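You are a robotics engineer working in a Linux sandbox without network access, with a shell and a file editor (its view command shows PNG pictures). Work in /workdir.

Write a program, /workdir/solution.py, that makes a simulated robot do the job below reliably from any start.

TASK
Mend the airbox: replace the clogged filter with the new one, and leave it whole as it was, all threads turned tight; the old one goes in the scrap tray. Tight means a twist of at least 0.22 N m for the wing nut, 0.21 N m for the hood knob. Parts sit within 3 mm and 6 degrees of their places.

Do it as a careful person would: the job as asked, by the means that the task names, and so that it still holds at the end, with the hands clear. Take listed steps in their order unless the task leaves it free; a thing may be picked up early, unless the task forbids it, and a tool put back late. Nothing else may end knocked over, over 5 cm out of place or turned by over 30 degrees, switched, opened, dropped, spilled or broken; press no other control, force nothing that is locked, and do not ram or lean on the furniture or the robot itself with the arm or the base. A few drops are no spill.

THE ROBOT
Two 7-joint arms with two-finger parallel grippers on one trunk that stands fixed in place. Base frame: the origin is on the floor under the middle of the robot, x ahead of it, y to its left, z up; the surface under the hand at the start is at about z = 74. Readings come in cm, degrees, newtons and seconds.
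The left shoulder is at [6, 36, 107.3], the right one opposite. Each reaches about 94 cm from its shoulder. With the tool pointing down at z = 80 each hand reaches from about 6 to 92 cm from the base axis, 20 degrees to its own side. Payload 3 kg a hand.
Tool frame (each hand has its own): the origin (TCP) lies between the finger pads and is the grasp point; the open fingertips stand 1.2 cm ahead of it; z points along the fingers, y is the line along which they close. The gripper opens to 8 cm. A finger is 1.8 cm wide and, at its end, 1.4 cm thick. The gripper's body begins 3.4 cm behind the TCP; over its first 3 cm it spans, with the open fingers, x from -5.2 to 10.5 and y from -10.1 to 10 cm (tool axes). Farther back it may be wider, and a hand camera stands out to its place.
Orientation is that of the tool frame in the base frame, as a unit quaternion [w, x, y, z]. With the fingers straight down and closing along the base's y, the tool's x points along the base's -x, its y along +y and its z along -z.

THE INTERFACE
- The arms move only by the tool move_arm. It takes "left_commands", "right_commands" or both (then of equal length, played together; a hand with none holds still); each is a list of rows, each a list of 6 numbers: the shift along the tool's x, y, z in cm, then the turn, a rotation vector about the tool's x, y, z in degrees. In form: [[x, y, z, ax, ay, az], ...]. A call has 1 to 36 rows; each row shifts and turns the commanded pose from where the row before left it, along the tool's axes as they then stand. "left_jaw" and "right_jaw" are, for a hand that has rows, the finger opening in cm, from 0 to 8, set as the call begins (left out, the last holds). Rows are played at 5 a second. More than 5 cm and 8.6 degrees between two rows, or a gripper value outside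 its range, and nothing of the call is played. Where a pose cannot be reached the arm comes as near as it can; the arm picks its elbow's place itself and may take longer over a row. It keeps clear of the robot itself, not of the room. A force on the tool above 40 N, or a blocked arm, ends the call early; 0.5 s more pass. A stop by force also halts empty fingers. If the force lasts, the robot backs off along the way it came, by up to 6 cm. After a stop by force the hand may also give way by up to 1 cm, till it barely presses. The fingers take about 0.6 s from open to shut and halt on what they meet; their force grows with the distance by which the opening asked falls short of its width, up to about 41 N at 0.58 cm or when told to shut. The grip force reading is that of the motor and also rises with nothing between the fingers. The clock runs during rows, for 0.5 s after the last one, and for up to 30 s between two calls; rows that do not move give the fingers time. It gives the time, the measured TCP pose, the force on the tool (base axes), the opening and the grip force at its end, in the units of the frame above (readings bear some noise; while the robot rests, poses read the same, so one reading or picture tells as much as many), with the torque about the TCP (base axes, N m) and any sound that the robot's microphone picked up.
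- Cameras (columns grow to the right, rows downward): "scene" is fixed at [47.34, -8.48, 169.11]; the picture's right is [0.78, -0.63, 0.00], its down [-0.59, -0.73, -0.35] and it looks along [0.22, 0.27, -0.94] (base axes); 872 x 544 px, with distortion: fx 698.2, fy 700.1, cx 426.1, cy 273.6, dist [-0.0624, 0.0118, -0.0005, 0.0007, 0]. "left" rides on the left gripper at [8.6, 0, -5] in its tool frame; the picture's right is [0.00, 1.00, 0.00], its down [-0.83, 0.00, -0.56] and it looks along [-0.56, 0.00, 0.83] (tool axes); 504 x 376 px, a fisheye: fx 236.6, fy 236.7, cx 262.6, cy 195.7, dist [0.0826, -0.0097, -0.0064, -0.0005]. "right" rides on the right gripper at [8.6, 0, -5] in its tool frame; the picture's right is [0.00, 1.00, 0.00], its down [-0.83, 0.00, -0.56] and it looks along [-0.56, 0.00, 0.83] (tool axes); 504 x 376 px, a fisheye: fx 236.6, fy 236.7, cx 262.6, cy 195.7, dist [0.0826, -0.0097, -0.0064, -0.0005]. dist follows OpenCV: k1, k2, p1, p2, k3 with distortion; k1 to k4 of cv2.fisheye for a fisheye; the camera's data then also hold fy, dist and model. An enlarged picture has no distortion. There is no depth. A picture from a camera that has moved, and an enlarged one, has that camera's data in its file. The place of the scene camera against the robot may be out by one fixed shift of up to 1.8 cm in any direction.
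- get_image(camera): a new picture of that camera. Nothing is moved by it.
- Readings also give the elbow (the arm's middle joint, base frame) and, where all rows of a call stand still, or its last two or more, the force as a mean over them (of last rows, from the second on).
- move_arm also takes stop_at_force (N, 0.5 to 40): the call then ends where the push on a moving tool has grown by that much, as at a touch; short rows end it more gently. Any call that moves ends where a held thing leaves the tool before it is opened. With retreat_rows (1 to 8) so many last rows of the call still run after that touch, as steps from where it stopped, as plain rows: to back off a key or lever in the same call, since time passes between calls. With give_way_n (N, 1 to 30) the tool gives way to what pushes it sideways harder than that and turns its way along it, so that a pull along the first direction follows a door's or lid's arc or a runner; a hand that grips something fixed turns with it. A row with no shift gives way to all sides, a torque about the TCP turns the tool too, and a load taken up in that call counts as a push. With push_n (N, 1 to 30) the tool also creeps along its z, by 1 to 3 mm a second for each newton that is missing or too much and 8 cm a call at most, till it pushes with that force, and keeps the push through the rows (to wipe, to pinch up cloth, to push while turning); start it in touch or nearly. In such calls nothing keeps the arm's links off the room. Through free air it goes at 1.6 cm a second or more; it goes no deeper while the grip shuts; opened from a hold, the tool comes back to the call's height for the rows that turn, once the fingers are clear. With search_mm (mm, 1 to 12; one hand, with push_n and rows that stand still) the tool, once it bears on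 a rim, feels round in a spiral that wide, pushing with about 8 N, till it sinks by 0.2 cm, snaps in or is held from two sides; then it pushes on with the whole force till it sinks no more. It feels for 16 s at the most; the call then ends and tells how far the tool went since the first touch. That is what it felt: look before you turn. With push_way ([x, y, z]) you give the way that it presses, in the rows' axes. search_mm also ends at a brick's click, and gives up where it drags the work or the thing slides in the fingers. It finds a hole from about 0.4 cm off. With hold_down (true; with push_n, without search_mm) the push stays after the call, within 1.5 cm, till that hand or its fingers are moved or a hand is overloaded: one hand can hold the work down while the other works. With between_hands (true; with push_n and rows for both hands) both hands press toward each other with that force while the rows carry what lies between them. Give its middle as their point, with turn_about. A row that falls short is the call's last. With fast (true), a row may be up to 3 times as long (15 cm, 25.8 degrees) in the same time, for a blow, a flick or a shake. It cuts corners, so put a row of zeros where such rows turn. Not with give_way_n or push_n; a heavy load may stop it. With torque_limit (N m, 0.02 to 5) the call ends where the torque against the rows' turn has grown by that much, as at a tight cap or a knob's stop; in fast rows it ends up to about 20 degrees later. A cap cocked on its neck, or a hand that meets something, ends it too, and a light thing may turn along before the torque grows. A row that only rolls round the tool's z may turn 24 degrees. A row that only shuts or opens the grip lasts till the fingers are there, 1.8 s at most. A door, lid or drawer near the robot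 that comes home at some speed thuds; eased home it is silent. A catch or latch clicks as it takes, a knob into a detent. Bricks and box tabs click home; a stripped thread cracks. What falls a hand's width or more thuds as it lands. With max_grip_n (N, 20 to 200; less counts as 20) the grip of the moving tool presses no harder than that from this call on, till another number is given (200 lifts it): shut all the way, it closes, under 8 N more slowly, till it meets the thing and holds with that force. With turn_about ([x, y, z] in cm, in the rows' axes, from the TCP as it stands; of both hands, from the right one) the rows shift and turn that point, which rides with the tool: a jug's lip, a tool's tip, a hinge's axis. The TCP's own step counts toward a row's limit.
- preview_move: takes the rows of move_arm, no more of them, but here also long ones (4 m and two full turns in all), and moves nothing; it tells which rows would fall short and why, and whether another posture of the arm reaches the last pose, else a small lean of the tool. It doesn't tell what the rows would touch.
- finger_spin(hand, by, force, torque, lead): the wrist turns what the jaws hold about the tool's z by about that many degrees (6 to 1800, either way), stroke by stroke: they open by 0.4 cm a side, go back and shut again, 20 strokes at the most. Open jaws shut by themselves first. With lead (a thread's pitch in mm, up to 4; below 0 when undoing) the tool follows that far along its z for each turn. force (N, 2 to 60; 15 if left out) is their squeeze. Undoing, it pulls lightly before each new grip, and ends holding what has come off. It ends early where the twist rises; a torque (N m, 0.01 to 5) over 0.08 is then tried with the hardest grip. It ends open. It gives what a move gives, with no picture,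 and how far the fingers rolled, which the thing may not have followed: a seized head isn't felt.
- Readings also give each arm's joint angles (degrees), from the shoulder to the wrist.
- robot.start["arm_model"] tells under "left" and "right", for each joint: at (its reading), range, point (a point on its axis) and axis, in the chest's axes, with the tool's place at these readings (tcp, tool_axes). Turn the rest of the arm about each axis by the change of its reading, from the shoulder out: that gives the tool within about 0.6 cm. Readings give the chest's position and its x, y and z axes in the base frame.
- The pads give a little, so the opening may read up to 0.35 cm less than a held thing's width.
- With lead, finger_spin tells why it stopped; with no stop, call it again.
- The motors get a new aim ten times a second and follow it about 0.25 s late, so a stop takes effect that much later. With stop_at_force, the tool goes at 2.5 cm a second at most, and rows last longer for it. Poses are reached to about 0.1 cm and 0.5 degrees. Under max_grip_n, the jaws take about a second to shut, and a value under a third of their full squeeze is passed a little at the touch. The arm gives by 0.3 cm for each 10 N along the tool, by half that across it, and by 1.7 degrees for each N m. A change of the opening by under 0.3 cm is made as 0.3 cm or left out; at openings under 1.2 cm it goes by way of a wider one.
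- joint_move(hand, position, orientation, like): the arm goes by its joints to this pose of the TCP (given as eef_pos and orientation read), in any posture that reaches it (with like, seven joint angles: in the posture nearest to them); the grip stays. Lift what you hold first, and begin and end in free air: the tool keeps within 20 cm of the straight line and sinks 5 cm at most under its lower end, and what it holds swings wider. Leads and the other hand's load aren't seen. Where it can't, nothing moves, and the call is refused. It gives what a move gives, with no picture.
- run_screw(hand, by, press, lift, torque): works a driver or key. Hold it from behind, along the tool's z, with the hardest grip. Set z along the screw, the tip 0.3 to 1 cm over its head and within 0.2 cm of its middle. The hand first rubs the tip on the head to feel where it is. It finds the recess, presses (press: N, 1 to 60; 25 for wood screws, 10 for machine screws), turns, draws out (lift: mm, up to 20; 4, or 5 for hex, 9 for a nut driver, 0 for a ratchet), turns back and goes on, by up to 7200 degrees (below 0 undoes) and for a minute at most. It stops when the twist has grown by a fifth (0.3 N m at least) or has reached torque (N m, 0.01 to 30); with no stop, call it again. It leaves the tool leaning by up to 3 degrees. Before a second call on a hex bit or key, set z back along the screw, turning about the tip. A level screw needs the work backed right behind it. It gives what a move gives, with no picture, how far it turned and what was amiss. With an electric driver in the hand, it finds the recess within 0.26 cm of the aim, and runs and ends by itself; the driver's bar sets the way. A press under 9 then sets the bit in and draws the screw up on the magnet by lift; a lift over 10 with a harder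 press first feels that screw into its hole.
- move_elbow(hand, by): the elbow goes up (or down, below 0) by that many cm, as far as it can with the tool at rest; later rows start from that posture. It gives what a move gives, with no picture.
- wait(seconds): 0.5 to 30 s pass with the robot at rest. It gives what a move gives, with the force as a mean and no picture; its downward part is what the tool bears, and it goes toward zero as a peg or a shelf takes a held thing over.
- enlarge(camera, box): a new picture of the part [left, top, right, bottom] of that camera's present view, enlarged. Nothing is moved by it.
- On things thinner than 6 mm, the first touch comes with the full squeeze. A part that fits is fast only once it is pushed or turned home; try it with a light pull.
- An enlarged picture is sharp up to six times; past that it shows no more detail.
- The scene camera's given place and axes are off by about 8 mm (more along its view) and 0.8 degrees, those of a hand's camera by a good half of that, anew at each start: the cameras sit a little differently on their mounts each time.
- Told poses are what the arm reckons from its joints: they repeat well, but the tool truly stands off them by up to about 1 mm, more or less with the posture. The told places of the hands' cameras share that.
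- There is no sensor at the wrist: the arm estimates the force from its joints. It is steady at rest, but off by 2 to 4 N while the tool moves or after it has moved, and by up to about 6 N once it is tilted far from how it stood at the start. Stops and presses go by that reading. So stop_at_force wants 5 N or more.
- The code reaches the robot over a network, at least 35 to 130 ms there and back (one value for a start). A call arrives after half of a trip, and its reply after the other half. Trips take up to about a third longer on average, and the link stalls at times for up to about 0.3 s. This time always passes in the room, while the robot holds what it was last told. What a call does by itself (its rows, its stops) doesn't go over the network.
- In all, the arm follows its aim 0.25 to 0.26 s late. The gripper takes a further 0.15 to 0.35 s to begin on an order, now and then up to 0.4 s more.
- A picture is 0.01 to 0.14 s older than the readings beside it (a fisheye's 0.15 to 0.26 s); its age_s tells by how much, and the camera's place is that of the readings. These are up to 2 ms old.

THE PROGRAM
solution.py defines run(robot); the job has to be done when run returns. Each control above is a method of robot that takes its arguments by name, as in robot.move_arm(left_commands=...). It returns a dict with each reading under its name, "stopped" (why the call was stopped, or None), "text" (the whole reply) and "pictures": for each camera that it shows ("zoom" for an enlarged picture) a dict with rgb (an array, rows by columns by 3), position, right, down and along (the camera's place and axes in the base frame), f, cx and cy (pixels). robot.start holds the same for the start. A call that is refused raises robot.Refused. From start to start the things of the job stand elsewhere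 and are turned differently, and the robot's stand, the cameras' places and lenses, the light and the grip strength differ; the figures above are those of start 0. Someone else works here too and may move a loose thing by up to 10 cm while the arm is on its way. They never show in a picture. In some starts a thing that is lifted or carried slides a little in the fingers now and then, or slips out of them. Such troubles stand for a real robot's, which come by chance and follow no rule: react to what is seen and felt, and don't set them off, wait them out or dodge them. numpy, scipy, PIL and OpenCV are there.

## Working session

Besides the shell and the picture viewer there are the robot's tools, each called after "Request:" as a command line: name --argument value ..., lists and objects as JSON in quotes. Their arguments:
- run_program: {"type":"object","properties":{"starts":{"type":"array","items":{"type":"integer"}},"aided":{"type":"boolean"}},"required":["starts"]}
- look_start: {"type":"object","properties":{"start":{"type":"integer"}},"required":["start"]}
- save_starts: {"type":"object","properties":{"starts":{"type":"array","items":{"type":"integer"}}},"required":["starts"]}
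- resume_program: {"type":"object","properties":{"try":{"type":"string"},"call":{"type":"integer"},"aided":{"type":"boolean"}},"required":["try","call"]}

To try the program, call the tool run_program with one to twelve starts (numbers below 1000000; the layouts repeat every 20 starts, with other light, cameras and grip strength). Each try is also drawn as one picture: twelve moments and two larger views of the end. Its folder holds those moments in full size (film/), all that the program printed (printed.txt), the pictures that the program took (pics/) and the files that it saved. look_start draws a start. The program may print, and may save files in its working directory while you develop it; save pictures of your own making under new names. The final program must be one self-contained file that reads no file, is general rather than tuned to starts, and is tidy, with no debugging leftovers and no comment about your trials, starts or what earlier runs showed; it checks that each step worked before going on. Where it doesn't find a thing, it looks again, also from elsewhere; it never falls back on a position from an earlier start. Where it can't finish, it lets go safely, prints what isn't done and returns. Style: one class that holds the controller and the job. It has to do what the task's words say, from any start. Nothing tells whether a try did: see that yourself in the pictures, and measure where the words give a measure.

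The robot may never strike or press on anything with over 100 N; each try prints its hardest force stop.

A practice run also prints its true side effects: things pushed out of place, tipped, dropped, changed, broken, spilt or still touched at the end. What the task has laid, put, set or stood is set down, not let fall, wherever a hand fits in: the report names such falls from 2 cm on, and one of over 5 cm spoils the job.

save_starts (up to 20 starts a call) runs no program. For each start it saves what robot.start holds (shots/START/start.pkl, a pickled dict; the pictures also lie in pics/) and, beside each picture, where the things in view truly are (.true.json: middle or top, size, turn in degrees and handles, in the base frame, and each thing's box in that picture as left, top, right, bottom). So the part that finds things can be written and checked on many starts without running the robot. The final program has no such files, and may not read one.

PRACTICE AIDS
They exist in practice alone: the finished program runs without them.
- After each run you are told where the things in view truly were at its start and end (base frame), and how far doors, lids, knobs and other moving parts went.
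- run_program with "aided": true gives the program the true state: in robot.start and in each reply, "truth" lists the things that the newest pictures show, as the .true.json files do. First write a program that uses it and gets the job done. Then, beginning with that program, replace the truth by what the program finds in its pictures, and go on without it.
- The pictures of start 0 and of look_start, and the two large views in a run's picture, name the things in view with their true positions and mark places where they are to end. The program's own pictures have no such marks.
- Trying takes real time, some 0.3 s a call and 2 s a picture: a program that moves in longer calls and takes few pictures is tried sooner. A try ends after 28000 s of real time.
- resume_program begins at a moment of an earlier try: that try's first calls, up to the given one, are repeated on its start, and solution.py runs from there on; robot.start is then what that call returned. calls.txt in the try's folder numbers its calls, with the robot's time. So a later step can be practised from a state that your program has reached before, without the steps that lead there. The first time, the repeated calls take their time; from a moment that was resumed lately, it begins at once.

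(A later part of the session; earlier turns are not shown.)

```bash
cd /workdir; ls runs/026_start16 | head -20; grep -v "fit#" runs/026_start16/dev.txt | cut -c1-190 | head -230
```

```text
calls.txt
dev.txt
film
film.png
fits.pkl
log.pkl
moves.txt
pics
printed.txt
solution.py
state_0000.pkl
state_0039.pkl
state_0052.pkl
state_0064.pkl
state_0137.pkl
state_0145.pkl
state_0167.pkl
state_0174.pkl
state_0214.pkl
state_0273.pkl
[0 0s 0r] STEP 0 find the airbox
      stop: stopped in row 23 (right hand): the force on the tool changed by as much as was asked; the commanded pose now 
   touch 87.50999999999999 guess 87.08899772664726 [-1.3, 1.3, 1.0]
   survey [65.1  -0.1  75.41] 89.85813188071442 err [ 0.1  -0.1   0.06] yaw -0 tilt 0/0 [ 0.19 -0.09 -0.69 -0.03 -0.14 -0.13] [0.2  0.06 0.4  0.16 0.07 0.  ]
[39 61s 56r] STEP 1 find the scrap tray
   found scrap tray [ 2.38 21.61 -0.24] err [-0.02  0.01 -0.23] yaw 0 tilt 0/0 | base 
[52 82s 82r] STEP 2 find the new filter
   found new filter [ -4.97 -15.2   -0.02] err [ 0.12 -0.1  -0.02] yaw -0 tilt 0/0 | base 
[64 106s 109r] STEP 3 take off the hood knob
   found hood knob [ 0.01  0.01 12.  ] err [ 0.1  -0.09 -0.09] yaw 8 tilt 0/0 | base err [0.21 0.06 0.08] yaw -1 tilt 0/0
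   grip right hood knob [ 65.1   -0.09  88.86 -22.05   0.     0.  ] e [ 0.02 -0.03 -0.05] w 2.83 h 12.00
      twist 220 Tz 0.07 F [-3.7, 1.5, 0.6] w 2.83
   grip right hood knob [ 65.1   -0.09  88.91 -41.66   0.     0.  ] e [-0.   -0.02 -0.02] w 2.97 h 12.05
      twist 240 Tz -0.09 F [-2.8, 2.7, -1.4] w 2.97
   grip right hood knob [ 65.1   -0.09  88.96 -41.66   0.     0.  ] e [0.02 0.01 0.03] w 2.97 h 12.11
      twist 240 Tz 0.05 F [-3.1, 1.3, 1.2] w 2.97
   grip right hood knob [ 65.1   -0.09  89.02 -41.66   0.     0.  ] e [ 0.08 -0.07 -0.02] w 2.83 h 12.16
      twist 240 Tz 0.03 F [-2.3, 1.6, 2.3] w 2.83
   grip right hood knob [ 65.1   -0.09  89.07 -41.66   0.     0.  ] e [ 0.07  0.04 -0.01] w 2.97 h 12.21
      twist 240 Tz -0.13 F [-1.1, 1.9, 3.1] w 2.97
   grip right hood knob [ 65.1   -0.09  89.12 -41.66   0.     0.  ] e [ 0.03 -0.06  0.03] w 2.97 h 12.27
      twist 240 Tz -0.01 F [-1.3, 5.2, 0.2] w 2.97
   grip right hood knob [ 65.1   -0.09  89.18 -41.66   0.     0.  ] e [0.06 0.02 0.  ] w 2.83 h 12.32
      twist 240 Tz -0.03 F [-1.9, 1.9, 1.0] w 2.83
   grip right hood knob [ 65.1   -0.09  89.23 -41.66   0.     0.  ] e [ 0.06 -0.04 -0.  ] w 3.01 h 12.37
      twist 240 Tz -0.02 F [-1.9, 0.0, -0.5] w 3.01
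   grip right hood knob [ 65.1   -0.09  89.28 -41.66   0.     0.  ] e [ 0.06 -0.05  0.04] w 2.97 h 12.43
      twist 240 Tz -0.03 F [-1.6, 0.3, 1.7] w 2.97
   grip right hood knob [ 65.1   -0.09  89.34 -41.66   0.     0.  ] e [ 0.03  0.01 -0.02] w 2.83 h 12.48
      twist 240 Tz -0.23 F [-1.0, 1.6, 1.8] w 2.83
   grip right hood knob [ 65.1   -0.09  89.39 -41.66   0.     0.  ] e [ 0.02 -0.06 -0.04] w 2.97 h 12.53
      twist 240 Tz -0.02 F [-1.6, 2.2, -0.7] w 2.97
   grip right hood knob [ 65.1   -0.09  89.44 -41.66   0.     0.  ] e [-0.01 -0.   -0.01] w 2.97 h 12.59
      twist 240 Tz -0.08 F [-0.2, 1.9, 0.6] w 2.97
   grip right hood knob [ 65.1   -0.09  89.46 -41.66   0.     0.  ] e [-0.    0.04  0.02] w 2.83 h 12.60
      twist 240 Tz -0.1 F [-0.3, 2.1, 1.5] w 2.83
   hold hood knob change [ 0.11 -0.02  0.04  0.15 -0.59 -0.14] err [ 0.05 -0.06 -0.01] yaw 7 tilt 1/0
      stop: stopped in row 15 (right hand): the force on the tool changed by as much as was asked; the commanded pose now 
   release hood knob [53.84  2.39 76.88 -0.11  0.    0.23] [-11.52   2.31  -0.07] F [0.8, 2.1, 1.2]
[137 307s 334r] STEP 3 take off the hood knob
   found hood knob [-11.4    2.5    0.05] err [-0.    0.    0.06] yaw 7 tilt 0/0 | base 
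[145 321s 349r] STEP 4 take off the hood
   found hood [ 0.1  -0.02  4.16] err [ 0.1  -0.12  0.02] yaw -0 tilt 0/0 | base err [0.22 0.02 0.12] yaw -1 tilt 0/0
   grip left hood [ 65.2   -0.12  85.37 -89.23  -0.    -0.  ] e [-0.23 -0.24  0.14] w 5.77 h 4.16
   hold hood change [ 0.1  -0.02  0.06 -0.14  0.26 -0.32] err [ 0.04 -0.07 -0.03] yaw 0 tilt 0/0
      stop: stopped in row 15 (left hand): the force on the tool changed by as much as was asked; the commanded pose now l
   release hood [53.85 24.67 81.36 -0.57 -0.35 -0.57] [-11.72  24.59  -0.18] F [-0.5, 1.8, 1.5]
[167 375s 415r] STEP 4 take off the hood
   found hood [-11.55  24.68   0.02] err [ 0.05 -0.01  0.08] yaw -0 tilt 0/0 | base 
[174 383s 424r] STEP 5 take off the wing nut
   found wing nut [ 0.04 -0.    9.93] err [ 0.13 -0.1  -0.01] yaw -1 tilt 0/0 | base err [0.3  0.   0.12] yaw -3 tilt 0/0
   grip left wing nut [ 65.13  -0.1   86.76 -90.72   0.     0.  ] e [-0.06 -0.03  0.01] w 1.4 h 9.93
      twist 136 Tz -0.04 F [1.8, 3.3, 0.7] w 1.33
   grip left wing nut [  65.13   -0.1    86.79 -134.26    0.      0.  ] e [-0.08  0.02 -0.03] w 1.33 h 9.96
      twist 180 Tz 0.02 F [0.0, 2.7, 0.8] w 1.33
   grip left wing nut [  65.13   -0.1    86.84 -134.26    0.      0.  ] e [-0.07 -0.05 -0.02] w 1.33 h 10.01
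      twist 180 Tz 0.07 F [-0.9, 3.6, 1.7] w 1.33
   grip left wing nut [  65.13   -0.1    86.88 -134.26    0.      0.  ] e [-0.08  0.01 -0.02] w 1.33 h 10.05
      twist 180 Tz -0.12 F [-1.7, 3.5, 0.0] w 1.33
   grip left wing nut [  65.13   -0.1    86.93 -134.26    0.      0.  ] e [-0.12 -0.04 -0.01] w 1.33 h 10.10
      twist 180 Tz -0.07 F [0.7, 2.0, 0.8] w 1.33
   grip left wing nut [  65.13   -0.1    86.97 -134.26    0.      0.  ] e [-0.14 -0.03  0.02] w 1.29 h 10.14
      twist 180 Tz -0.09 F [1.7, 3.5, 4.0] w 1.29
   grip left wing nut [  65.13   -0.1    87.02 -134.26    0.      0.  ] e [-0.06  0.    0.04] w 1.33 h 10.19
      twist 180 Tz -0.07 F [0.3, 2.3, 0.4] w 1.33
      stop: stopped in row 1 (left hand): the held thing left the tool; the commanded pose is now the measured one
   grip left wing nut [ 65.13  -0.1   87.06 -44.26   0.     0.  ] e [-0.11 -0.03 -0.06] w 5.0 h 10.23
[214 486s 518r]   !! the fingers did not close squarely on the wing nut
[214 486s 518r] STEP 5 take off the wing nut
   found wing nut [ 0.09 -0.   10.25] err [ 0.19 -0.1   0.01] yaw 2 tilt 0/0 | base err [ 0.31 -0.02  0.17] yaw -3 tilt 0/0
   grip right wing nut [65.19 -0.1  87.08 69.53  0.    0.  ] e [ 0.01 -0.01 -0.11] w 3.25 h 10.25
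      twist 129 Tz -0.11 F [-2.0, 1.5, 0.7] w 3.25
   grip right wing nut [65.19 -0.1  87.11 18.25  0.    0.  ] e [ 0.    0.04 -0.11] w 3.25 h 10.29
      twist 180 Tz -0.16 F [-2.7, 1.5, 1.5] w 3.25
   grip right wing nut [65.19 -0.1  87.16 18.25  0.    0.  ] e [ 0.05 -0.04 -0.16] w 3.25 h 10.33
      twist 180 Tz 0.01 F [-4.3, 0.6, 2.6] w 3.25
   grip right wing nut [65.19 -0.1  87.2  18.25  0.    0.  ] e [ 0.01  0.01 -0.09] w 3.25 h 10.38
      twist 180 Tz -0.01 F [-1.6, 0.9, 1.1] w 3.25
   grip right wing nut [65.19 -0.1  87.25 18.25  0.    0.  ] e [ 0.02 -0.02 -0.12] w 3.25 h 10.42
      twist 180 Tz -0.05 F [-3.3, 2.3, -0.1] w 3.25
   grip right wing nut [65.19 -0.1  87.29 18.25  0.    0.  ] e [ 0.    0.01 -0.11] w 3.25 h 10.47
      twist 180 Tz -0.02 F [-2.1, 1.9, 0.3] w 3.25
   grip right wing nut [65.19 -0.1  87.34 18.25  0.    0.  ] e [ 0.05  0.01 -0.17] w 3.25 h 10.51
      twist 180 Tz -0.03 F [-1.5, 0.3, 0.0] w 3.25
   grip right wing nut [65.19 -0.1  87.38 18.25  0.    0.  ] e [ 0.03  0.01 -0.17] w 3.25 h 10.55
      twist 180 Tz -0.1 F [-2.6, 0.8, 1.4] w 3.25
   grip right wing nut [65.19 -0.1  87.38 18.25  0.    0.  ] e [ 0.02  0.   -0.09] w 3.25 h 10.55
      twist 180 Tz -0.05 F [-1.6, 0.7, 1.3] w 3.25
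   hold wing nut change [-0.16  0.01  0.16  0.39  0.44 -0.32] err [ 0.24  0.03 -0.09] yaw -2 tilt 1/1
      stop: stopped in row 16 (right hand): the force on the tool changed by as much as was asked; the commanded pose now 
   release wing nut [ 53.41 -25.18  76.75  29.55   0.16   0.28] [-11.8  -25.09  -0.29] F [-0.9, -0.7, 1.7]
[273 622s 634r] STEP 5 take off the wing nut
   found wing nut [-11.7  -25.17   0.04] err [ 0.09 -0.17  0.1 ] yaw -1 tilt 0/0 | base 
[280 631s 644r] STEP 6 take off the retaining plate
   found retaining plate [ 0.09 -0.01  8.45] err [ 0.18 -0.11  0.06] yaw -0 tilt 0/0 | base err [ 0.23 -0.03  0.21] yaw -3 tilt 0/0
   grip left retaining plate [ 65.18  -0.11  85.86 -91.23  -0.    -0.  ] e [-0.1   0.08 -0.08] w 1.93 h 8.45
   hold retaining plate change [-0.06 -0.    0.16  0.07 -0.45 -0.02] err [ 0.13 -0.07 -0.08] yaw -0 tilt 1/0
      stop: stopped in row 14 (left hand): the force on the tool changed by as much as was asked; the commanded pose now l
   release retaining plate [ 59.03   9.99  77.33 -30.63   0.27   1.  ] [-6.23 10.01 -0.3 ] F [-0.3, 2.1, 1.3]
[301 677s 695r] STEP 6 take off the retaining plate
   found retaining plate [-6.08  9.89 -0.05] err [ 0.02 -0.01 -0.05] yaw 0 tilt 0/0 | base 
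[308 686s 705r] STEP 7 put the old filter in the tray
   found scrap tray [ 2.41 21.58 -0.27] err [ 0.01 -0.02 -0.26] yaw 0 tilt 0/0 | base 
   found old filter [ 0.18 -0.07  4.15] err [ 0.18 -0.07 -0.04] yaw 0 tilt 0/0 | base err [ 0.2  -0.02  0.18] yaw -2 tilt 0/0
   grip left old filter [ 65.28   1.03  83.26 -89.96 -25.     0.  ] e [ 0.04 -0.02  0.08] w 4.38 h 4.15
   hold old filter change [ 0.05  0.02 -0.1   0.66 -0.96 -0.11] err [-0.04  0.03 -0.01] yaw -1 tilt 1/1
      stop: stopped in row 13 (left hand): the force on the tool changed by as much as was asked; the commanded pose now l
   release old filter [  68.7    21.57   79.44 -179.77  -24.82    0.53] [ 2.14 21.56  0.24] F [-1.0, 1.4, 2.0]
[336 751s 767r] STEP 7 put the old filter in the tray
   found scrap tray [ 2.4  21.57 -0.25] err [-0.01 -0.03 -0.24] yaw -0 tilt 0/0 | base 
   found old filter [ 2.52 21.61  0.31] err [ 0.02 -0.09 -0.08] yaw 1 tilt 0/0 | base 
[349 770s 786r] STEP 8 fit the new filter
   found new filter [ -4.93 -15.2   -0.04] err [ 0.17 -0.1  -0.03] yaw -0 tilt 0/0 | base 
   grip right new filter [ 61.16 -15.98  79.07 145.87 -25.    -0.  ] e [-0.19 -0.04 -0.17] w 4.38 h -0.04
   hold new filter change [-0.29  0.    0.17  0.03 -0.53  0.06] err [0.04 0.11 0.02] yaw 1 tilt 1/1
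      stop: stopped in row 10 (right hand): the force on the tool changed by as much as was asked; the commanded pose now 
   hold new filter change [ 0.02  0.04  0.06 -0.01 -0.05  0.38] err [ 0.08  0.14 -0.1 ] yaw 0 tilt 0/1
      stop: stopped in row 14 (right hand): the force on the tool changed by as much as was asked; the commanded pose now 
   release new filter [ 65.19  -1.39  83.18  89.26 -25.32   0.33] [-0.12  0.18  4.13] F [-0.7, 2.9, 0.4]
[382 836s 851r] STEP 8 fit the new filter
   found new filter [ 0.01 -0.08  4.08] err [ 0.01 -0.08 -0.11] yaw -0 tilt 0/0 | base err [ 0.08 -0.09  0.04] yaw 0 tilt 0/0
[390 851s 867r] STEP 9 fit the retaining plate
   found retaining plate [-6.07  9.87 -0.09] err [ 0.03 -0.03 -0.08] yaw 0 tilt 0/0 | base 
   grip right retaining plate [ 59.03   9.77  77.32 -32.92   0.     0.  ] e [ 0.13 -0.16 -0.07] w 4.03 h -0.09
[410 892s 906r]   !! the fingers did not close squarely on the retaining plate
[410 892s 906r] STEP 9 fit the retaining plate
   found retaining plate [-5.97  9.98 -0.04] err [ 0.02 -0.02 -0.03] yaw -0 tilt 0/0 | base 
      stop: stopped in row 13 (left hand): the arm was blocked; the commanded pose is now the measured one
[419 914s 926r]   !! the left arm did not get through (stopped in row 13 (left hand): the arm was blocked; the commanded pose is now the measured one)
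[419 914s 926r] STEP 9 fit the retaining plate
   found retaining plate [-5.96  9.97 -0.06] err [ 0.04 -0.03 -0.05] yaw 0 tilt 0/0 | base 
   grip right retaining plate [ 59.14   9.87  77.35 -32.84   0.     0.  ] e [-0.06 -0.06 -0.08] w 4.03 h -0.06
[433 945s 958r]   !! the fingers did not close squarely on the retaining plate
[433 945s 958r] STEP 9 fit the retaining plate
   found retaining plate [-5.87 10.08 -0.07] err [ 0.03 -0.02 -0.07] yaw -0 tilt 0/0 | base 
   grip right retaining plate [ 59.23   9.98  77.33 -33.37   0.     0.  ] e [-0.04 -0.1  -0.09] w 4.03 h -0.07
[449 982s 993r]   !! the fingers did not close squarely on the retaining plate
[449 982s 993r] STEP 9 fit the retaining plate
   found retaining plate [-5.79 10.14 -0.05] err [ 0.11 -0.06 -0.04] yaw -1 tilt 0/0 | base 
   grip right retaining plate [ 59.31  10.04  77.36 -33.51   0.     0.  ] e [-0.04 -0.04 -0.09] w 4.03 h -0.05
[465 1018s 1027r]   !! the fingers did not close squarely on the retaining plate
[465 1018s 1028r] STEP 9 fit the retaining plate
   found retaining plate [-5.77 10.19 -0.07] err [ 0.13 -0.11 -0.06] yaw 0 tilt 0/0 | base 
   grip right retaining plate [ 59.33  10.09  77.34 -33.8    0.     0.  ] e [-0.05 -0.03 -0.15] w 3.95 h -0.07
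[481 1054s 1053r]   !! the fingers did not close squarely on the retaining plate
[481 1054s 1053r] STEP 9 fit the retaining plate
   found retaining plate [-5.72 10.23 -0.07] err [ 0.08 -0.07 -0.06] yaw -0 tilt 0/0 | base 
   grip right retaining plate [ 59.38  10.13  77.34 -34.19   0.     0.  ] e [-0.03 -0.02  0.08] w 1.93 h -0.07
   hold retaining plate change [-0.18 -0.   -0.04  0.27 -0.57 -0.03] err [ 0.12  0.02 -0.02] yaw -0 tilt 0/0
      stop: stopped in row 16 (right hand): the force on the tool changed by as much as was asked; the commanded pose now 
   release retaining plate [65.21 -0.26 85.87 88.54  0.25  0.24] [-0.11 -0.03  8.29] F [-1.3, 0.1, 0.4]
[505 1107s 1094r] STEP 9 fit the retaining plate
   found retaining plate [ 0.16 -0.08  8.45] err [ 0.15 -0.08  0.06] yaw -0 tilt 0/0 | base err [ 0.19 -0.01  0.2 ] yaw -2 tilt 0/0
[512 1115s 1101r] STEP 10 fit the wing nut
   found wing nut [-11.69 -25.17  -0.  ] err [ 0.11 -0.17  0.06] yaw -0 tilt 0/0 | base 
   grip right wing nut [ 53.41 -25.27  76.83  31.58  -0.    -0.  ] e [-0.04 -0.01  0.06] w 3.29 h -0.00
   hold wing nut change [-0.12 -0.01  0.2   0.71  0.49 -0.34] err [ 0.21 -0.12 -0.2 ] yaw 1 tilt 1/2
      stop: stopped in row 16 (right hand): the force on the tool changed by as much as was asked; the commanded pose now 
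   release wing nut [65.1   0.08 87.42 -2.29 -0.45  0.35] [-0.04  0.07 10.13] F [-1.9, 2.6, 0.4]
[533 1153s 1122r] STEP 10 fit the wing nut
   found wing nut [ 0.02  0.02 10.41] err [ 0.11 -0.08 -0.04] yaw 0 tilt 0/0 | base err [ 0.13 -0.2   0.19] yaw 0 tilt 0/0
[541 1169s 1133r] STEP 11 tighten the wing nut
   found wing nut [ 0.09 -0.02 10.52] err [ 0.18 -0.12  0.08] yaw -0 tilt 0/0 | base err [ 0.3  -0.01  0.16] yaw -1 tilt 0/0
   grip right wing nut [ 65.18  -0.12  87.35 177.73   0.     0.  ] e [ 0.06 -0.06 -0.04] w 3.29 h 10.52
      twist -223 Tz -0.02 F [-3.0, 4.0, 0.9] w 3.29
   grip right wing nut [ 65.18  -0.12  87.29 134.25   0.     0.  ] e [ 0.02 -0.03 -0.03] w 3.25 h 10.46
      twist -180 Tz -0.17 F [-2.0, 2.1, 0.3] w 3.25
   grip right wing nut [ 65.18  -0.12  87.24 134.25   0.     0.  ] e [ 0.05 -0.07  0.01] w 3.25 h 10.42
      twist -180 Tz -0.08 F [-1.6, 2.0, 0.1] w 3.25
   grip right wing nut [ 65.18  -0.12  87.2  134.25   0.     0.  ] e [ 0.04 -0.07 -0.02] w 3.25 h 10.37
      twist -180 Tz -0.05 F [-1.0, 3.5, -0.1] w 3.25
   grip right wing nut [ 65.18  -0.12  87.15 134.25   0.     0.  ] e [ 0.02 -0.07 -0.02] w 3.25 h 10.33
      twist -180 Tz 0.04 F [-1.6, 2.5, 1.3] w 3.25
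   grip right wing nut [ 65.18  -0.12  87.11 134.25   0.     0.  ] e [ 0.01 -0.04 -0.02] w 3.25 h 10.28
      twist -180 Tz -0.02 F [-1.4, 3.7, -0.4] w 3.25
   grip right wing nut [ 65.18  -0.12  87.06 134.25   0.     0.  ] e [ 0.06 -0.08  0.08] w 3.25 h 10.24
      twist -180 Tz -0.06 F [-1.1, 2.6, 2.3] w 3.25
   grip right wing nut [65.18 -0.12 87.02 44.25  0.    0.  ] e [-0.    0.   -0.01] w 1.4 h 10.19
      twist -90 Tz -0.09 F [-1.9, 2.3, 0.7] w 1.4
   grip right wing nut [ 65.18  -0.12  87.   134.25   0.     0.  ] e [ 0.01 -0.05  0.04] w 1.4 h 10.17
      twist -180 Tz 0.2 F [-2.9, 2.3, -0.4] w 1.4
   grip right wing nut [ 65.18  -0.12  86.95 134.25   0.     0.  ] e [ 0.02 -0.04  0.01] w 1.4 h 10.12
      twist -180 Tz 0.0 F [-1.8, 1.0, 2.9] w 1.4
   grip right wing nut [ 65.18  -0.12  86.91 134.25   0.     0.  ] e [ 0.03 -0.14  0.02] w 1.4 h 10.08
      twist -180 Tz -0.2 F [-3.1, 2.9, 4.4] w 1.4
   grip right wing nut [ 65.18  -0.12  86.86 134.25   0.     0.  ] e [ 0.09 -0.06  0.03] w 1.4 h 10.03
      twist -180 Tz -0.15 F [-0.4, 3.9, 3.1] w 1.4
   grip right wing nut [ 65.18  -0.12  86.83 134.25   0.     0.  ] e [ 0.06 -0.05  0.03] w 1.4 h 10.00
      twist -180 Tz 0.05 F [-1.4, 1.5, 0.1] w 1.33
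   grip right wing nut [ 65.18  -0.12  86.83 134.25   0.     0.  ] e [ 0.06 -0.05  0.02] w 1.33 h 10.00
      stop: stopped in row 6 (right hand): the torque grew by the amount asked; the commanded pose is now the measured one
      twist -31 Tz -0.11 F [-3.0, 0.1, 2.0] w 1.33
      twist -7 Tz 0.32 F [-1.5, -0.7, 1.7] w 1.36
      twist -7 Tz 0.62 F [-4.4, -2.6, 0.5] w 1.36
   found wing nut [0.09 0.03 9.99] err [ 0.19 -0.07  0.04] yaw 2 tilt 0/0 | base err [ 0.27 -0.18  0.11] yaw 1 tilt 0/0
[614 1361s 1331r] STEP 12 fit the hood
   found hood [-11.54  24.67   0.02] err [ 0.06 -0.03  0.08] yaw -0 tilt 0/0 | base 
   grip left hood [53.56 24.57 81.23 -0.26 -0.   -0.  ] e [-0.07  0.01 -0.09] w 5.77 h 0.02
   hold hood change [-0.02  0.04  0.1  -0.12  0.2   0.49] err [ 0.05 -0.1  -0.13] yaw -0 tilt 0/0
      stop: stopped in row 16 (left hand): the force on the tool changed by as much as was asked; the commanded pose now l
   release hood [ 64.99  -0.03  85.35 -88.54   0.08  -0.08] [-0.1   0.    4.01] F [0.0, 1.0, 0.7]
[642 1415s 1372r] STEP 12 fit the hood
   found hood [ 0.02 -0.03  4.25] err [ 0.12 -0.13  0.11] yaw 0 tilt 0/0 | base err [ 0.3  -0.05  0.09] yaw 0 tilt 0/0
[650 1429s 1386r] STEP 13 fit the hood knob
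   found hood knob [-11.38   2.51   0.06] err [0.01 0.01 0.07] yaw 7 tilt 0/0 | base 
   grip right hood knob [53.71  2.41 76.92  0.06  0.   -0.  ] e [0.04 0.06 0.16] w 2.83 h 0.06
   hold hood knob change [-0.   -0.04 -0.03  0.13 -0.53 -0.15] err [-0.   -0.07  0.1 ] yaw 7 tilt 0/0
      stop: stopped in row 13 (right hand): the force on the tool changed by as much as was asked; the commanded pose now 
   hold hood knob change [-0.02  0.    0.02  0.02  0.03  0.09] err [ 0.02 -0.07  0.11] yaw 7 tilt 0/1
      stop: stopped in row 8 (right hand): the force on the tool changed by as much as was asked; the commanded pose now l
   hold hood knob change [ 0.03 -0.02  0.    0.05 -0.03  0.  ] err [ 0.03 -0.06  0.06] yaw 8 tilt 0/1
      stop: stopped in row 9 (right hand): the force on the tool changed by as much as was asked; the commanded pose now l
   hold hood knob change [ 0.    0.03 -0.03 -0.11  0.01  0.24] err [ 0.01 -0.08  0.07] yaw 7 tilt 0/1
      stop: stopped in row 10 (right hand): the force on the tool changed by as much as was asked; the commanded pose now 
   hold hood knob change [ 0.02 -0.    0.04 -0.03  0.2  -0.09] err [-0.04 -0.13  0.02] yaw 7 tilt 0/1
      stop: stopped in row 7 (right hand): the force on the tool changed by as much as was asked; the commanded pose now l
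   hold hood knob change [-0.01  0.04 -0.03 -0.09 -0.13  0.  ] err [-0.03 -0.03  0.04] yaw 7 tilt 0/1
      stop: stopped in row 8 (right hand): the force on the tool changed by as much as was asked; the commanded pose now l
   hold hood knob change [ 0.02 -0.03 -0.01  0.1  -0.08 -0.1 ] err [ 0.03 -0.08  0.12] yaw 7 tilt 0/1
      stop: stopped in row 15 (right hand): the force on the tool changed by as much as was asked; the commanded pose now 
   release hood knob [53.57  0.04 77.05 -0.23  0.8   0.34] [-11.81   0.08  -0.01] F [-0.5, 1.0, 1.9]
[706 1524s 1493r]   !! the hood knob did not go home
[706 1524s 1493r] STEP 13 fit the hood knob
   found hood knob [-11.54   0.13   0.01] err [ 0.05 -0.07  0.02] yaw 7 tilt 0/0 | base 
   grip left hood knob [53.55  0.03 76.87 -0.42  0.   -0.  ] e [ 0.05  0.09 -0.05] w 2.83 h 0.01
   hold hood knob change [ 0.14 -0.04  0.03  0.09 -0.46 -0.53] err [-0.13 -0.09 -0.07] yaw 8 tilt 0/0
      stop: stopped in row 11 (left hand): the force on the tool changed by as much as was asked; the commanded pose now l
   hold hood knob change [-0.02  0.01 -0.02  0.01  0.06  0.01] err [-0.03 -0.03  0.02] yaw 7 tilt 0/1
      stop: stopped in row 10 (left hand): the force on the tool changed by as much as was asked; the commanded pose now l
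   release hood knob [65.25  0.08 89.7  -2.06  0.35  0.22] [-0.08 -0.03 12.81] F [-1.6, 1.5, 0.8]
```

```bash
cd /workdir; cat dev/v.py dev/show.py dev/ed.py; cat shots/3/pics/000_scene.true.json | head -c 2500
```

```text
import sys; sys.path.insert(0,'/workdir/dev')
exec(open('/workdir/src/a_geometry.py').read()+open('/workdir/src/b_vision.py').read())
import lg, time, pickle
np.set_printoptions(precision=2, suppress=True, linewidth=200)
SH={'hood knob':KNOB,'red airbox hood':HOOD,'wing nut':NUT,'filter retaining plate':PLATE,'clogged filter':FILTER,'new filter':FILTER,'airbox base':BASE,'scrap tray':TRAY}
def true_pose(t): return frame([*t['centre'][:2],t['foot_top_z'][0]],t['yaw']+(90 if t['name']=='wing nut' else 0))
def draw(shot,bodies,others=(),scale=1):
    im=cv2.resize(shot.picture['rgb'],None,fx=scale,fy=scale,interpolation=cv2.INTER_CUBIC)
    for m,T in bodies:
        o=outline(shot,m,T,others,6)
        for u,r in zip(o.pixels,o.weights): cv2.circle(im,tuple(np.round(((u+.5)*scale-.5)*16).astype(int)),16,(0,0,255) if r==1 else (255,0,255),-1,cv2.LINE_AA,4)
    return im
def load(run):
    import glob
    run=glob.glob(f'/workdir/runs/{run}*')[0] if not run.startswith('/') else run
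    L=pickle.load(open(run+'/log.pkl','rb')); F=pickle.load(open(run+'/fits.pkl','rb'))
    return L,F
def shot_of(e):
    pic=dict(e['pic']); pic['rgb']=cv2.imdecode(pic['png'],1)
    scr=[(FINGER,e['tool']@frame(yaw=t)@frame((0,e['w']/2,0))) for t in (0,180)] if 'tool' in e else []
    return make_shot(pic,e.get('camera',camera_pose(pic)),scr)
def oth(f): return [(globals()[k],T) for k,T in f['others']]
def show(items,cols=4,w=400):
    ims=[];lab=[]
    for run,ids in items:
        L,F=load(run)
        for i in ids:
            if isinstance(i,str): e=L[int(i[1:])]; ims.append(cv2.imdecode(e['pic']['png'],1)); lab.append(i+' '+e['tag']); continue
            f=F[i]
            for k in f['shots']:
                ims.append(draw(shot_of(L[k]),[(globals()[f['shape']],f['pose'])],oth(f))); lab.append('%s #%d %.2f'%(run,i,f['match']))
    lg.sheet(ims,cols,w,lab)
exec(open('/workdir/dev/v.py').read())
# show.py COLS W run id id ... run id ...
items=[]
for a in sys.argv[3:]:
    if '_' in a: items.append((a,[]))
    else: items[-1][1].append(a if a[0]=='p' else int(a))
show(items,int(sys.argv[1]),int(sys.argv[2]))
def sub(path,*pairs):
    s=open('/workdir/src/'+path).read()
    for a,b in zip(pairs[::2],pairs[1::2]):
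        assert s.count(a)==1,(s.count(a),a)
        s=s.replace(a,b)
    open('/workdir/src/'+path,'w').write(s)
{"time_s": 0.0, "things": [{"name": "new filter", "centre": [69.5, -8.9, 77.7], "size": [8.2, 4.4, 4.6], "yaw": -30.0, "tilt": 0, "foot_top_z": [75.4, 80.0], "box": [485, 256, 521, 321]}, {"name": "red airbox hood", "centre": [70.0, 5.0, 83.5], "size": [9.8, 5.8, 7.9], "yaw": -90.0, "tilt": 0, "foot_top_z": [79.6, 87.5], "box": [374, 269, 448, 344]}, {"name": "hood knob", "centre": [70.0, 5.0, 88.4], "size": [3.1, 3.1, 1.8], "yaw": -90.0, "tilt": 0, "foot_top_z": [87.5, 89.3], "box": [399, 277, 423, 304]}, {"name": "scrap tray", "top": [72.5, 26.5, 75.8], "size": [12.8, 9.8], "yaw": -90.0}, {"name": "scrap tray", "centre": [72.5, 26.5, 76.8], "size": [14.0, 11.0, 2.8], "yaw": -90.0, "tilt": 0, "foot_top_z": [75.4, 78.2], "box": [196, 317, 321, 431]}, {"name": "airbox base", "centre": [70.0, 5.0, 81.9], "size": [10.7, 6.7, 13.0], "yaw": -90.0, "tilt": 0, "foot_top_z": [75.4, 88.4], "box": [373, 303, 449, 350]}, {"name": "airbox board", "centre": [65.5, 5.0, 75.2], "size": [64.0, 30.0, 2.4], "yaw": -90.0, "tilt": 0, "foot_top_z": [74.0, 76.4], "box": [172, 209, 678, 511]}]}
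```

```bash
cd /workdir; grep -v "fit#" runs/026_start16/dev.txt | cut -c1-190 | tail -50; ls runs/026_start16/film; grep -v "fit#" runs/026_start3/dev.txt | grep -E "STEP|!!|hold|release" | cut -c1-170
```

```text
   hold hood knob change [ 0.    0.03 -0.03 -0.11  0.01  0.24] err [ 0.01 -0.08  0.07] yaw 7 tilt 0/1
      stop: stopped in row 10 (right hand): the force on the tool changed by as much as was asked; the commanded pose now 
   hold hood knob change [ 0.02 -0.    0.04 -0.03  0.2  -0.09] err [-0.04 -0.13  0.02] yaw 7 tilt 0/1
      stop: stopped in row 7 (right hand): the force on the tool changed by as much as was asked; the commanded pose now l
   hold hood knob change [-0.01  0.04 -0.03 -0.09 -0.13  0.  ] err [-0.03 -0.03  0.04] yaw 7 tilt 0/1
      stop: stopped in row 8 (right hand): the force on the tool changed by as much as was asked; the commanded pose now l
   hold hood knob change [ 0.02 -0.03 -0.01  0.1  -0.08 -0.1 ] err [ 0.03 -0.08  0.12] yaw 7 tilt 0/1
      stop: stopped in row 15 (right hand): the force on the tool changed by as much as was asked; the commanded pose now 
   release hood knob [53.57  0.04 77.05 -0.23  0.8   0.34] [-11.81   0.08  -0.01] F [-0.5, 1.0, 1.9]
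[706 1524s 1493r]   !! the hood knob did not go home
[706 1524s 1493r] STEP 13 fit the hood knob
   found hood knob [-11.54   0.13   0.01] err [ 0.05 -0.07  0.02] yaw 7 tilt 0/0 | base 
   grip left hood knob [53.55  0.03 76.87 -0.42  0.   -0.  ] e [ 0.05  0.09 -0.05] w 2.83 h 0.01
   hold hood knob change [ 0.14 -0.04  0.03  0.09 -0.46 -0.53] err [-0.13 -0.09 -0.07] yaw 8 tilt 0/0
      stop: stopped in row 11 (left hand): the force on the tool changed by as much as was asked; the commanded pose now l
   hold hood knob change [-0.02  0.01 -0.02  0.01  0.06  0.01] err [-0.03 -0.03  0.02] yaw 7 tilt 0/1
      stop: stopped in row 10 (left hand): the force on the tool changed by as much as was asked; the commanded pose now l
   release hood knob [65.25  0.08 89.7  -2.06  0.35  0.22] [-0.08 -0.03 12.81] F [-1.6, 1.5, 0.8]
[739 1578s 1555r] STEP 13 fit the hood knob
   found hood knob [-0.06  0.1  12.51] err [ 0.04 -0.   -0.08] yaw 7 tilt 0/0 | base err [ 0.13 -0.17  0.18] yaw 2 tilt 0/0
[746 1586s 1564r] STEP 14 tighten the hood knob
   found hood knob [ 0.04  0.04 12.59] err [ 0.13 -0.06 -0.  ] yaw 7 tilt 0/0 | base err [ 0.26 -0.09  0.25] yaw 1 tilt 0/0
   grip right hood knob [ 65.13  -0.06  89.45 178.16   0.     0.  ] e [-0.01 -0.09 -0.08] w 2.83 h 12.59
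      twist -224 Tz 0.03 F [-0.7, 1.7, 0.1] w 2.83
   grip right hood knob [ 65.13  -0.06  89.4  194.22   0.     0.  ] e [-0.   -0.06 -0.06] w 2.97 h 12.54
      twist -240 Tz -0.06 F [-2.0, 5.0, 1.0] w 2.97
   grip right hood knob [ 65.13  -0.06  89.34 194.22   0.     0.  ] e [-0.   -0.08 -0.07] w 2.97 h 12.49
      twist -240 Tz 0.01 F [-1.2, 5.2, 0.8] w 2.97
   grip right hood knob [ 65.13  -0.06  89.29 194.22   0.     0.  ] e [-0.02 -0.07 -0.1 ] w 2.8 h 12.43
      twist -240 Tz -0.23 F [-0.8, 4.0, 0.2] w 2.8
   grip right hood knob [ 65.13  -0.06  89.24 194.22   0.     0.  ] e [-0.06 -0.11 -0.11] w 3.01 h 12.38
      twist -240 Tz 0.04 F [0.3, 1.5, -1.0] w 2.97
   grip right hood knob [ 65.13  -0.06  89.18 194.22   0.     0.  ] e [-0.07 -0.08 -0.16] w 2.97 h 12.33
      twist -240 Tz -0.03 F [-2.1, 3.0, -0.6] w 2.97
   grip right hood knob [ 65.13  -0.06  89.13 194.22   0.     0.  ] e [-0.02 -0.04 -0.14] w 2.83 h 12.27
      twist -240 Tz -0.01 F [-0.7, 3.3, 0.8] w 2.83
   grip right hood knob [ 65.13  -0.06  89.08 194.22   0.     0.  ] e [-0.02 -0.07 -0.12] w 3.01 h 12.22
      twist -240 Tz 0.08 F [-0.6, 4.5, 0.4] w 2.97
   grip right hood knob [ 65.13  -0.06  89.02 194.22   0.     0.  ] e [-0.02 -0.05 -0.13] w 2.97 h 12.17
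      twist -240 Tz 0.13 F [0.5, 3.1, -1.5] w 2.97
   grip right hood knob [ 65.13  -0.06  88.97 194.22   0.     0.  ] e [-0.04 -0.08 -0.14] w 2.83 h 12.11
      stop: stopped in row 8 (right hand): the torque grew by the amount asked; the commanded pose is now the measured one
      twist -59 Tz 0.06 F [-3.5, 1.3, 2.0] w 2.83
      twist -7 Tz 0.53 F [-3.9, 0.7, 1.4] w 2.83
      twist -7 Tz 0.55 F [-3.8, 1.7, 2.1] w 2.83
   found hood knob [ 0.    0.03 12.12] err [ 0.1  -0.07  0.02] yaw 7 tilt 0/0 | base err [0.24 0.05 0.24] yaw -0 tilt 0/0
[804 1755s 1839r] STEP 15 check that the old filter is still in the tray
   found scrap tray [ 2.39 21.55 -0.28] err [-0.01 -0.05 -0.27] yaw 0 tilt 0/0 | base 
   found old filter [ 2.52 21.61  0.33] err [ 0.02 -0.09 -0.06] yaw 0 tilt 0/0 | base 
[818 1786s 1870r] END
00_0s.png
01_56s.png
02_100s.png
03_175s.png
04_281s.png
05_438s.png
06_613s.png
07_796s.png
08_984s.png
09_1215s.png
10_1496s.png
11_1787s.png
[0 0s 0r] STEP 0 find the airbox
[39 61s 57r] STEP 1 find the scrap tray
[51 76s 78r] STEP 2 find the new filter
[63 103s 107r] STEP 3 take off the hood knob
   hold hood knob change [ 0.21 -0.    0.06 -0.08 -0.45  0.18] err [-0.13 -0.04  0.03] yaw 9 tilt 1/0
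   release hood knob [58.72  4.98 76.89  0.57  0.46 -0.11] [-11.54   0.09  -0.11] F [-0.2, -0.8, 1.7]
[137 305s 322r] STEP 3 take off the hood knob
[144 314s 332r] STEP 4 take off the hood
   hold hood change [ 0.01  0.02  0.02 -0.04  0.23  0.27] err [ 0.    0.01 -0.02] yaw 1 tilt 0/0
   release hood [58.37 24.92 81.19  0.23 -0.23 -0.12] [-11.66  20.03  -0.22] F [0.7, -0.5, 1.6]
[164 357s 391r] STEP 4 take off the hood
[171 365s 400r] STEP 5 take off the wing nut
[209 459s 502r]   !! the fingers did not close squarely on the wing nut
[209 459s 502r] STEP 5 take off the wing nut
   hold wing nut change [-0.05  0.05  0.23  0.67  0.89 -0.9 ] err [ 0.11  0.06 -0.1 ] yaw -4 tilt 1/0
   release wing nut [58.42 -2.5  76.97 -1.27 -0.91  0.58] [-11.61  -7.36  -0.26] F [0.1, -0.5, -0.3]
[271 596s 620r] STEP 5 take off the wing nut
[279 612s 634r] STEP 6 take off the retaining plate
   hold retaining plate change [-0.06  0.02  0.05 -0.17 -0.44 -0.09] err [ 0.08 -0.02 -0.07] yaw -0 tilt 1/0
   release retaining plate [ 58.7  -12.63  77.38   0.11   0.46  -0.11] [-11.27 -17.52  -0.24] F [1.4, -0.6, -0.1]
[300 656s 686r] STEP 6 take off the retaining plate
[308 672s 699r] STEP 7 put the old filter in the tray
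   hold old filter change [-0.26  0.01  0.15 -0.35  1.38  0.19] err [-0.24 -0.19 -0.17] yaw 0 tilt 1/0
   release old filter [  73.57   27.38   79.47 -148.89  -26.49   -1.03] [ 2.24 21.53  0.21] F [0.1, -1.4, 2.0]
[335 732s 758r] STEP 7 put the old filter in the tray
[348 752s 777r] STEP 8 fit the new filter
   hold new filter change [-0.09 -0.01  0.11  0.08  1.41 -0.11] err [ 0.05 -0.11 -0.06] yaw 0 tilt 1/0
   release new filter [ 70.07   6.36  83.31 -89.89 -26.42   0.22] [0.1  0.05 4.28] F [-1.0, -1.4, -0.3]
[376 814s 832r] STEP 8 fit the new filter
[383 822s 842r] STEP 9 fit the retaining plate
[395 853s 868r]   !! the retaining plate is no longer where it was
[395 853s 868r] STEP 9 fit the retaining plate
   hold retaining plate change [-0.14 -0.02  0.13  0.42 -0.34 -0.44] err [-0.03 -0.12 -0.11] yaw 0 tilt 1/0
   release retaining plate [ 69.99   5.11  85.76 -90.65   0.24   0.24] [-0.04 -0.07  8.23] F [0.3, -0.4, 0.3]
[454 963s 988r] STEP 9 fit the retaining plate
[461 971s 999r] STEP 10 fit the wing nut
   hold wing nut change [-0.09  0.    0.27 -0.29  1.02  0.18] err [ 0.03  0.03 -0.14] yaw -0 tilt 1/2
   release wing nut [70.02  4.91 87.3   1.37 -1.61  0.44] [ 0.04  0.02 10.29] F [-0.2, 1.3, 0.6]
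[484 1020s 1041r] STEP 10 fit the wing nut
[491 1028s 1049r] STEP 11 tighten the wing nut
[562 1212s 1210r] STEP 12 fit the hood
   hold hood change [-0.08 -0.02  0.13 -0.01 -0.29 -0.56] err [-0.04 -0.12 -0.03] yaw 1 tilt 0/0
   release hood [ 70.07   4.98  85.49 -89.19  -0.     0.16] [-0.05 -0.02  4.03] F [-1.2, -2.0, 1.3]
[583 1254s 1252r] STEP 12 fit the hood
[590 1262s 1261r] STEP 13 fit the hood knob
   hold hood knob change [ 0.16  0.01 -0.06 -0.14 -0.41 -0.39] err [-0.2  -0.03  0.03] yaw 7 tilt 1/0
   hold hood knob change [ 0.05  0.01  0.03  0.03  0.36 -0.17] err [-0.19  0.   -0.02] yaw 8 tilt 1/1
   hold hood knob change [ 0.    0.04 -0.    0.01  0.02 -0.07] err [-0.23 -0.02  0.  ] yaw 8 tilt 0/0
   hold hood knob change [-0.02 -0.02 -0.03 -0.05 -0.28 -0.31] err [-0.23  0.05  0.08] yaw 8 tilt 1/1
   release hood knob [70.09  4.87 89.72  0.8   0.46  0.12] [-0.13  0.07 12.79] F [0.0, -1.5, 1.5]
[625 1316s 1313r] STEP 13 fit the hood knob
[632 1324s 1321r] STEP 14 tighten the hood knob
[688 1485s 1533r] STEP 15 check that the old filter is still in the tray
```

View /workdir/runs/026_start16/film.png

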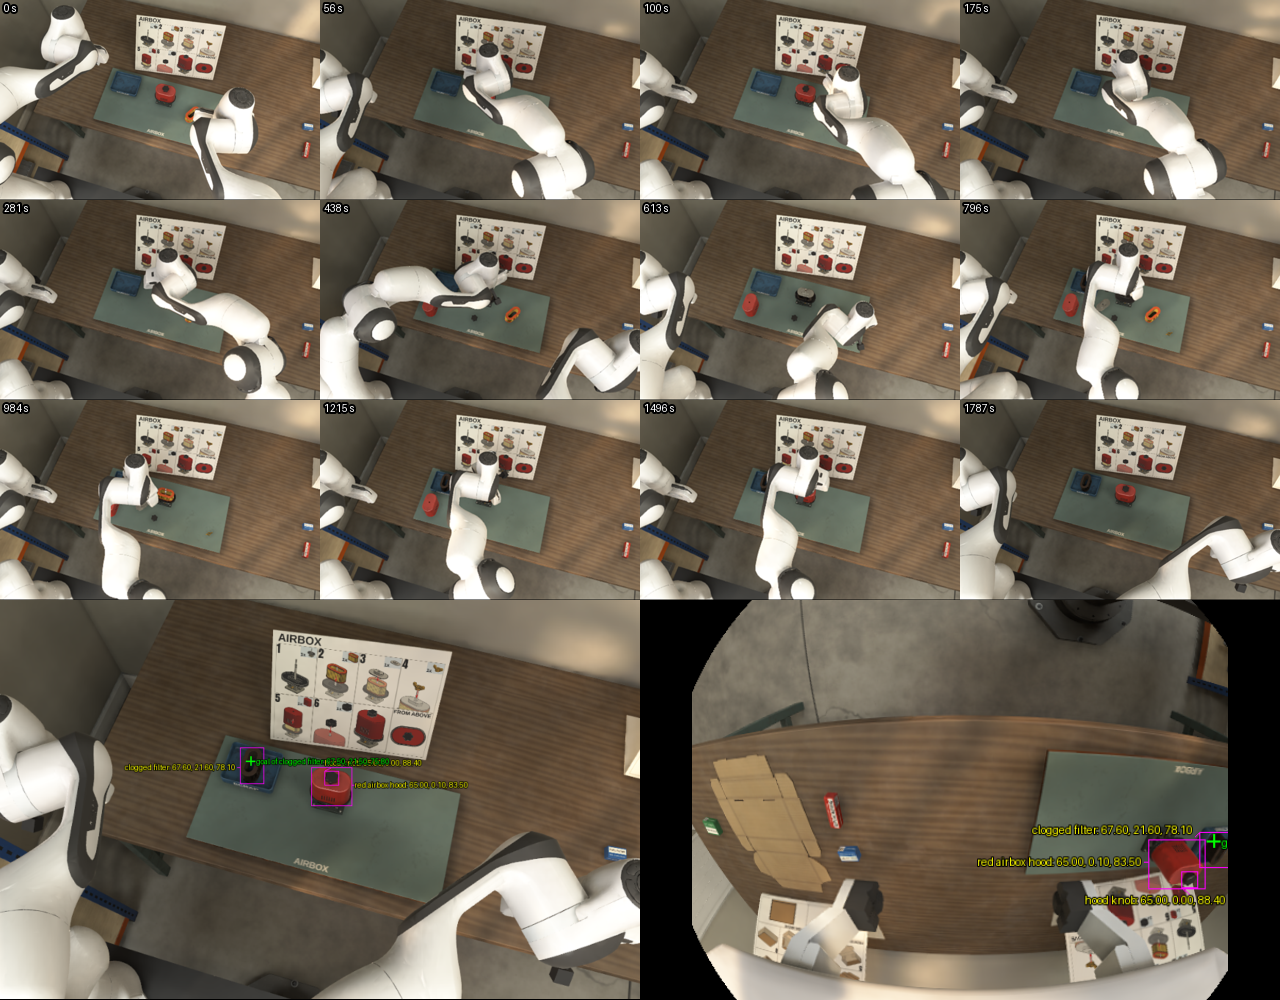

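```bash
cd /workdir; grep -E "^(6[6-9][0-9]|7[0-4][0-9]) " runs/026_start16/moves.txt | grep place | cut -c1-200; echo; grep -E "^(60[0-9]|61[0-9]|62[0-9]) " runs/026_start3/moves.txt | grep place | cut -c1-200
```

```text
670 right place True d [-0.    0.04  0.   -0.15  0.53  0.13] e [0.08 0.01 0.11] [0.01 0.16 0.21]  [-2.4, 0.6, 1.4] -0.2
671 right place True d [ 0.    0.   -2.15  0.    0.    0.  ] e [0. 0. 0.] [-0.  0. -0.] stop [-0.5, 0.5, 0.4] -0.4
672 right place True d [0.  0.  0.9 0.  0.  0. ] e [-0.03  0.   -0.03] [-0.11  0.   -0.  ]  [-2.3, 0.7, 0.0] -0.3
675 right place True d [-0.14  0.    0.    0.3  -0.19  0.16] e [ 0.02 -0.    0.02] [-0.08 -0.15 -0.16]  [-0.3, 0.5, 0.0] -0.8
676 right place True d [ 0.    0.   -1.87  0.    0.    0.  ] e [0. 0. 0.] [-0.  0. -0.] stop [-0.4, -0.9, 2.2] -0.9
677 right place True d [0.  0.  0.9 0.  0.  0. ] e [ 0.01  0.01 -0.01] [-0.12 -0.11 -0.  ]  [-0.6, -0.2, 0.1] -0.8
680 right place True d [ 0.2   0.01  0.   -0.16  0.07  0.08] e [-0.03 -0.   -0.02] [-0.38  0.05 -0.16]  [-1.2, -0.7, 0.5] -0.8
681 right place True d [ 0.   0.  -1.8  0.   0.   0. ] e [0. 0. 0.] [-0.  0. -0.] stop [0.1, -0.8, 0.9] -1.0
682 right place True d [0.  0.  0.9 0.  0.  0. ] e [-0.02 -0.01  0.  ] [-0.  0. -0.]  [0.6, 1.6, -0.4] -0.9
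685 right place True d [-0.25  0.02  0.    0.08 -0.05 -0.48] e [ 0.05  0.01 -0.03] [-0.02 -0.18  0.08]  [0.4, 1.7, -0.2] -0.7
686 right place True d [ 0.    0.   -1.88  0.    0.   -0.  ] e [0. 0. 0.] [-0.  0. -0.] stop [-0.8, 1.7, 1.5] -0.8
687 right place True d [0.  0.  0.9 0.  0.  0. ] e [0.04 0.   0.04] [-0.   -0.11 -0.  ]  [-0.4, 2.6, -0.7] -0.7
690 right place True d [ 0.17  0.08  0.   -0.01 -0.14 -0.06] e [ 0.07 -0.05 -0.02] [-0.06  0.03 -0.01]  [-0.3, 2.6, -0.8] -0.5
691 right place True d [ 0.    0.   -1.72  0.    0.    0.  ] e [0. 0. 0.] [ 0. -0. -0.] stop [-1.7, 3.7, 0.2] -0.6
692 right place True d [0.  0.  0.9 0.  0.  0. ] e [ 0.03 -0.04 -0.01] [ 0. -0. -0.]  [-2.5, 3.2, -0.8] -0.4
695 right place True d [-0.04 -0.28  0.   -0.01  0.11 -0.15] e [ 0.03  0.04 -0.03] [ 0.42 -0.23 -0.01]  [-2.4, 3.6, -0.7] -0.5
696 right place True d [ 0.    0.   -1.88  0.    0.    0.  ] e [0. 0. 0.] [0. 0. 0.] stop [-1.0, 2.2, 0.6] -0.7
697 right place True d [0.  0.  0.9 0.  0.  0. ] e [ 0.01 -0.03  0.  ] [0. 0. 0.]  [-1.3, 0.4, -0.5] -0.5
703 right place True d [ 0.02  0.03  0.   -0.1   0.08  0.1 ] e [-0.1   0.09  0.06] [-0.17  0.15  0.16]  [0.4, 0.9, 0.9] -5.0
704 right place True d [ 0.    0.   -2.21  0.    0.    0.  ] e [-0.1   0.07  0.06] [-0.17  0.15  0.16]  [0.2, 0.3, 1.0] -5.3
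705 right place True d [ 0.   0.  -2.4  0.   0.   0. ] e [0. 0. 0.] [-0.  0. -0.] stop [-0.5, 1.0, 1.9] -5.5
732 left place True d [ 0.14  0.04  0.   -0.53  0.46  0.08] e [ 0.05  0.03 -0.11] [0.1  0.11 0.24]  [-1.4, 1.8, 0.7] 7.1
733 left place True d [ 0.    0.   -2.09  0.    0.    0.  ] e [0. 0. 0.] [-0.  0.  0.] stop [-0.7, 1.2, 0.6] 6.7
734 left place True d [0.  0.  0.9 0.  0.  0. ] e [-0.07 -0.01 -0.04] [-0.  0.  0.]  [-0.7, 1.5, -0.1] 6.9
737 left place True d [-0.15 -0.08  0.    0.26 -0.17  0.11] e [-0.06  0.11  0.07] [-0.01 -0.28 -0.43]  [-0.5, 1.8, -0.3] 7.5
738 left place True d [ 0.   0.  -1.8  0.   0.   0. ] e [0. 0. 0.] [ 0. -0.  0.] stop [-1.6, 1.5, 0.8] 7.2

608 left place True d [ 0.16 -0.01  0.   -0.39  0.41 -0.14] e [-0.02 -0.05  0.03] [-0.14  0.17  0.34]  [1.1, -0.8, -1.4] 0.7
609 left place True d [ 0.    0.   -2.13  0.    0.    0.  ] e [0. 0. 0.] [-0.  0. -0.] stop [2.1, -0.5, 0.7] 0.5
610 left place True d [0.  0.  0.9 0.  0.  0. ] e [-0.01  0.02 -0.03] [-0.  0. -0.]  [-0.8, -1.6, -0.3] 0.7
613 left place True d [ 0.03  0.06  0.    0.17 -0.52 -0.12] e [ 0.01  0.09 -0.06] [0.11 0.18 0.18]  [-0.5, -1.9, 0.3] 0.3
614 left place True d [ 0.    0.   -1.75  0.    0.    0.  ] e [0. 0. 0.] [-0. -0. -0.] stop [0.1, -0.4, 0.6] 0.2
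615 left place True d [0.  0.  0.9 0.  0.  0. ] e [ 0.06 -0.07  0.01] [ 0.   -0.11  0.11]  [1.4, -0.3, -1.2] 0.4
618 left place True d [ 0.15 -0.1   0.    0.1  -0.2   0.12] e [ 0.03 -0.03 -0.04] [-0.22 -0.49 -0.47]  [1.3, -1.5, 0.3] 1.0
619 left place True d [ 0.    0.   -1.74  0.    0.    0.  ] e [0. 0. 0.] [-0. -0.  0.] stop [0.4, -0.8, -1.3] 0.9
620 left place True d [0.  0.  0.9 0.  0.  0. ] e [ 0.    0.02 -0.06] [ 0.   -0.    0.11]  [-0.4, -1.2, -0.2] 1.0
623 left place True d [-0.33  0.11  0.   -0.77  0.77 -0.26] e [-0.04  0.04 -0.04] [-0.15  0.03  0.26]  [-0.5, -1.6, -0.7] 0.0
624 left place True d [ 0.    0.   -1.78  0.   -0.   -0.  ] e [0. 0. 0.] [ 0. -0. -0.] stop [0.0, -1.5, 1.5] -0.1
```

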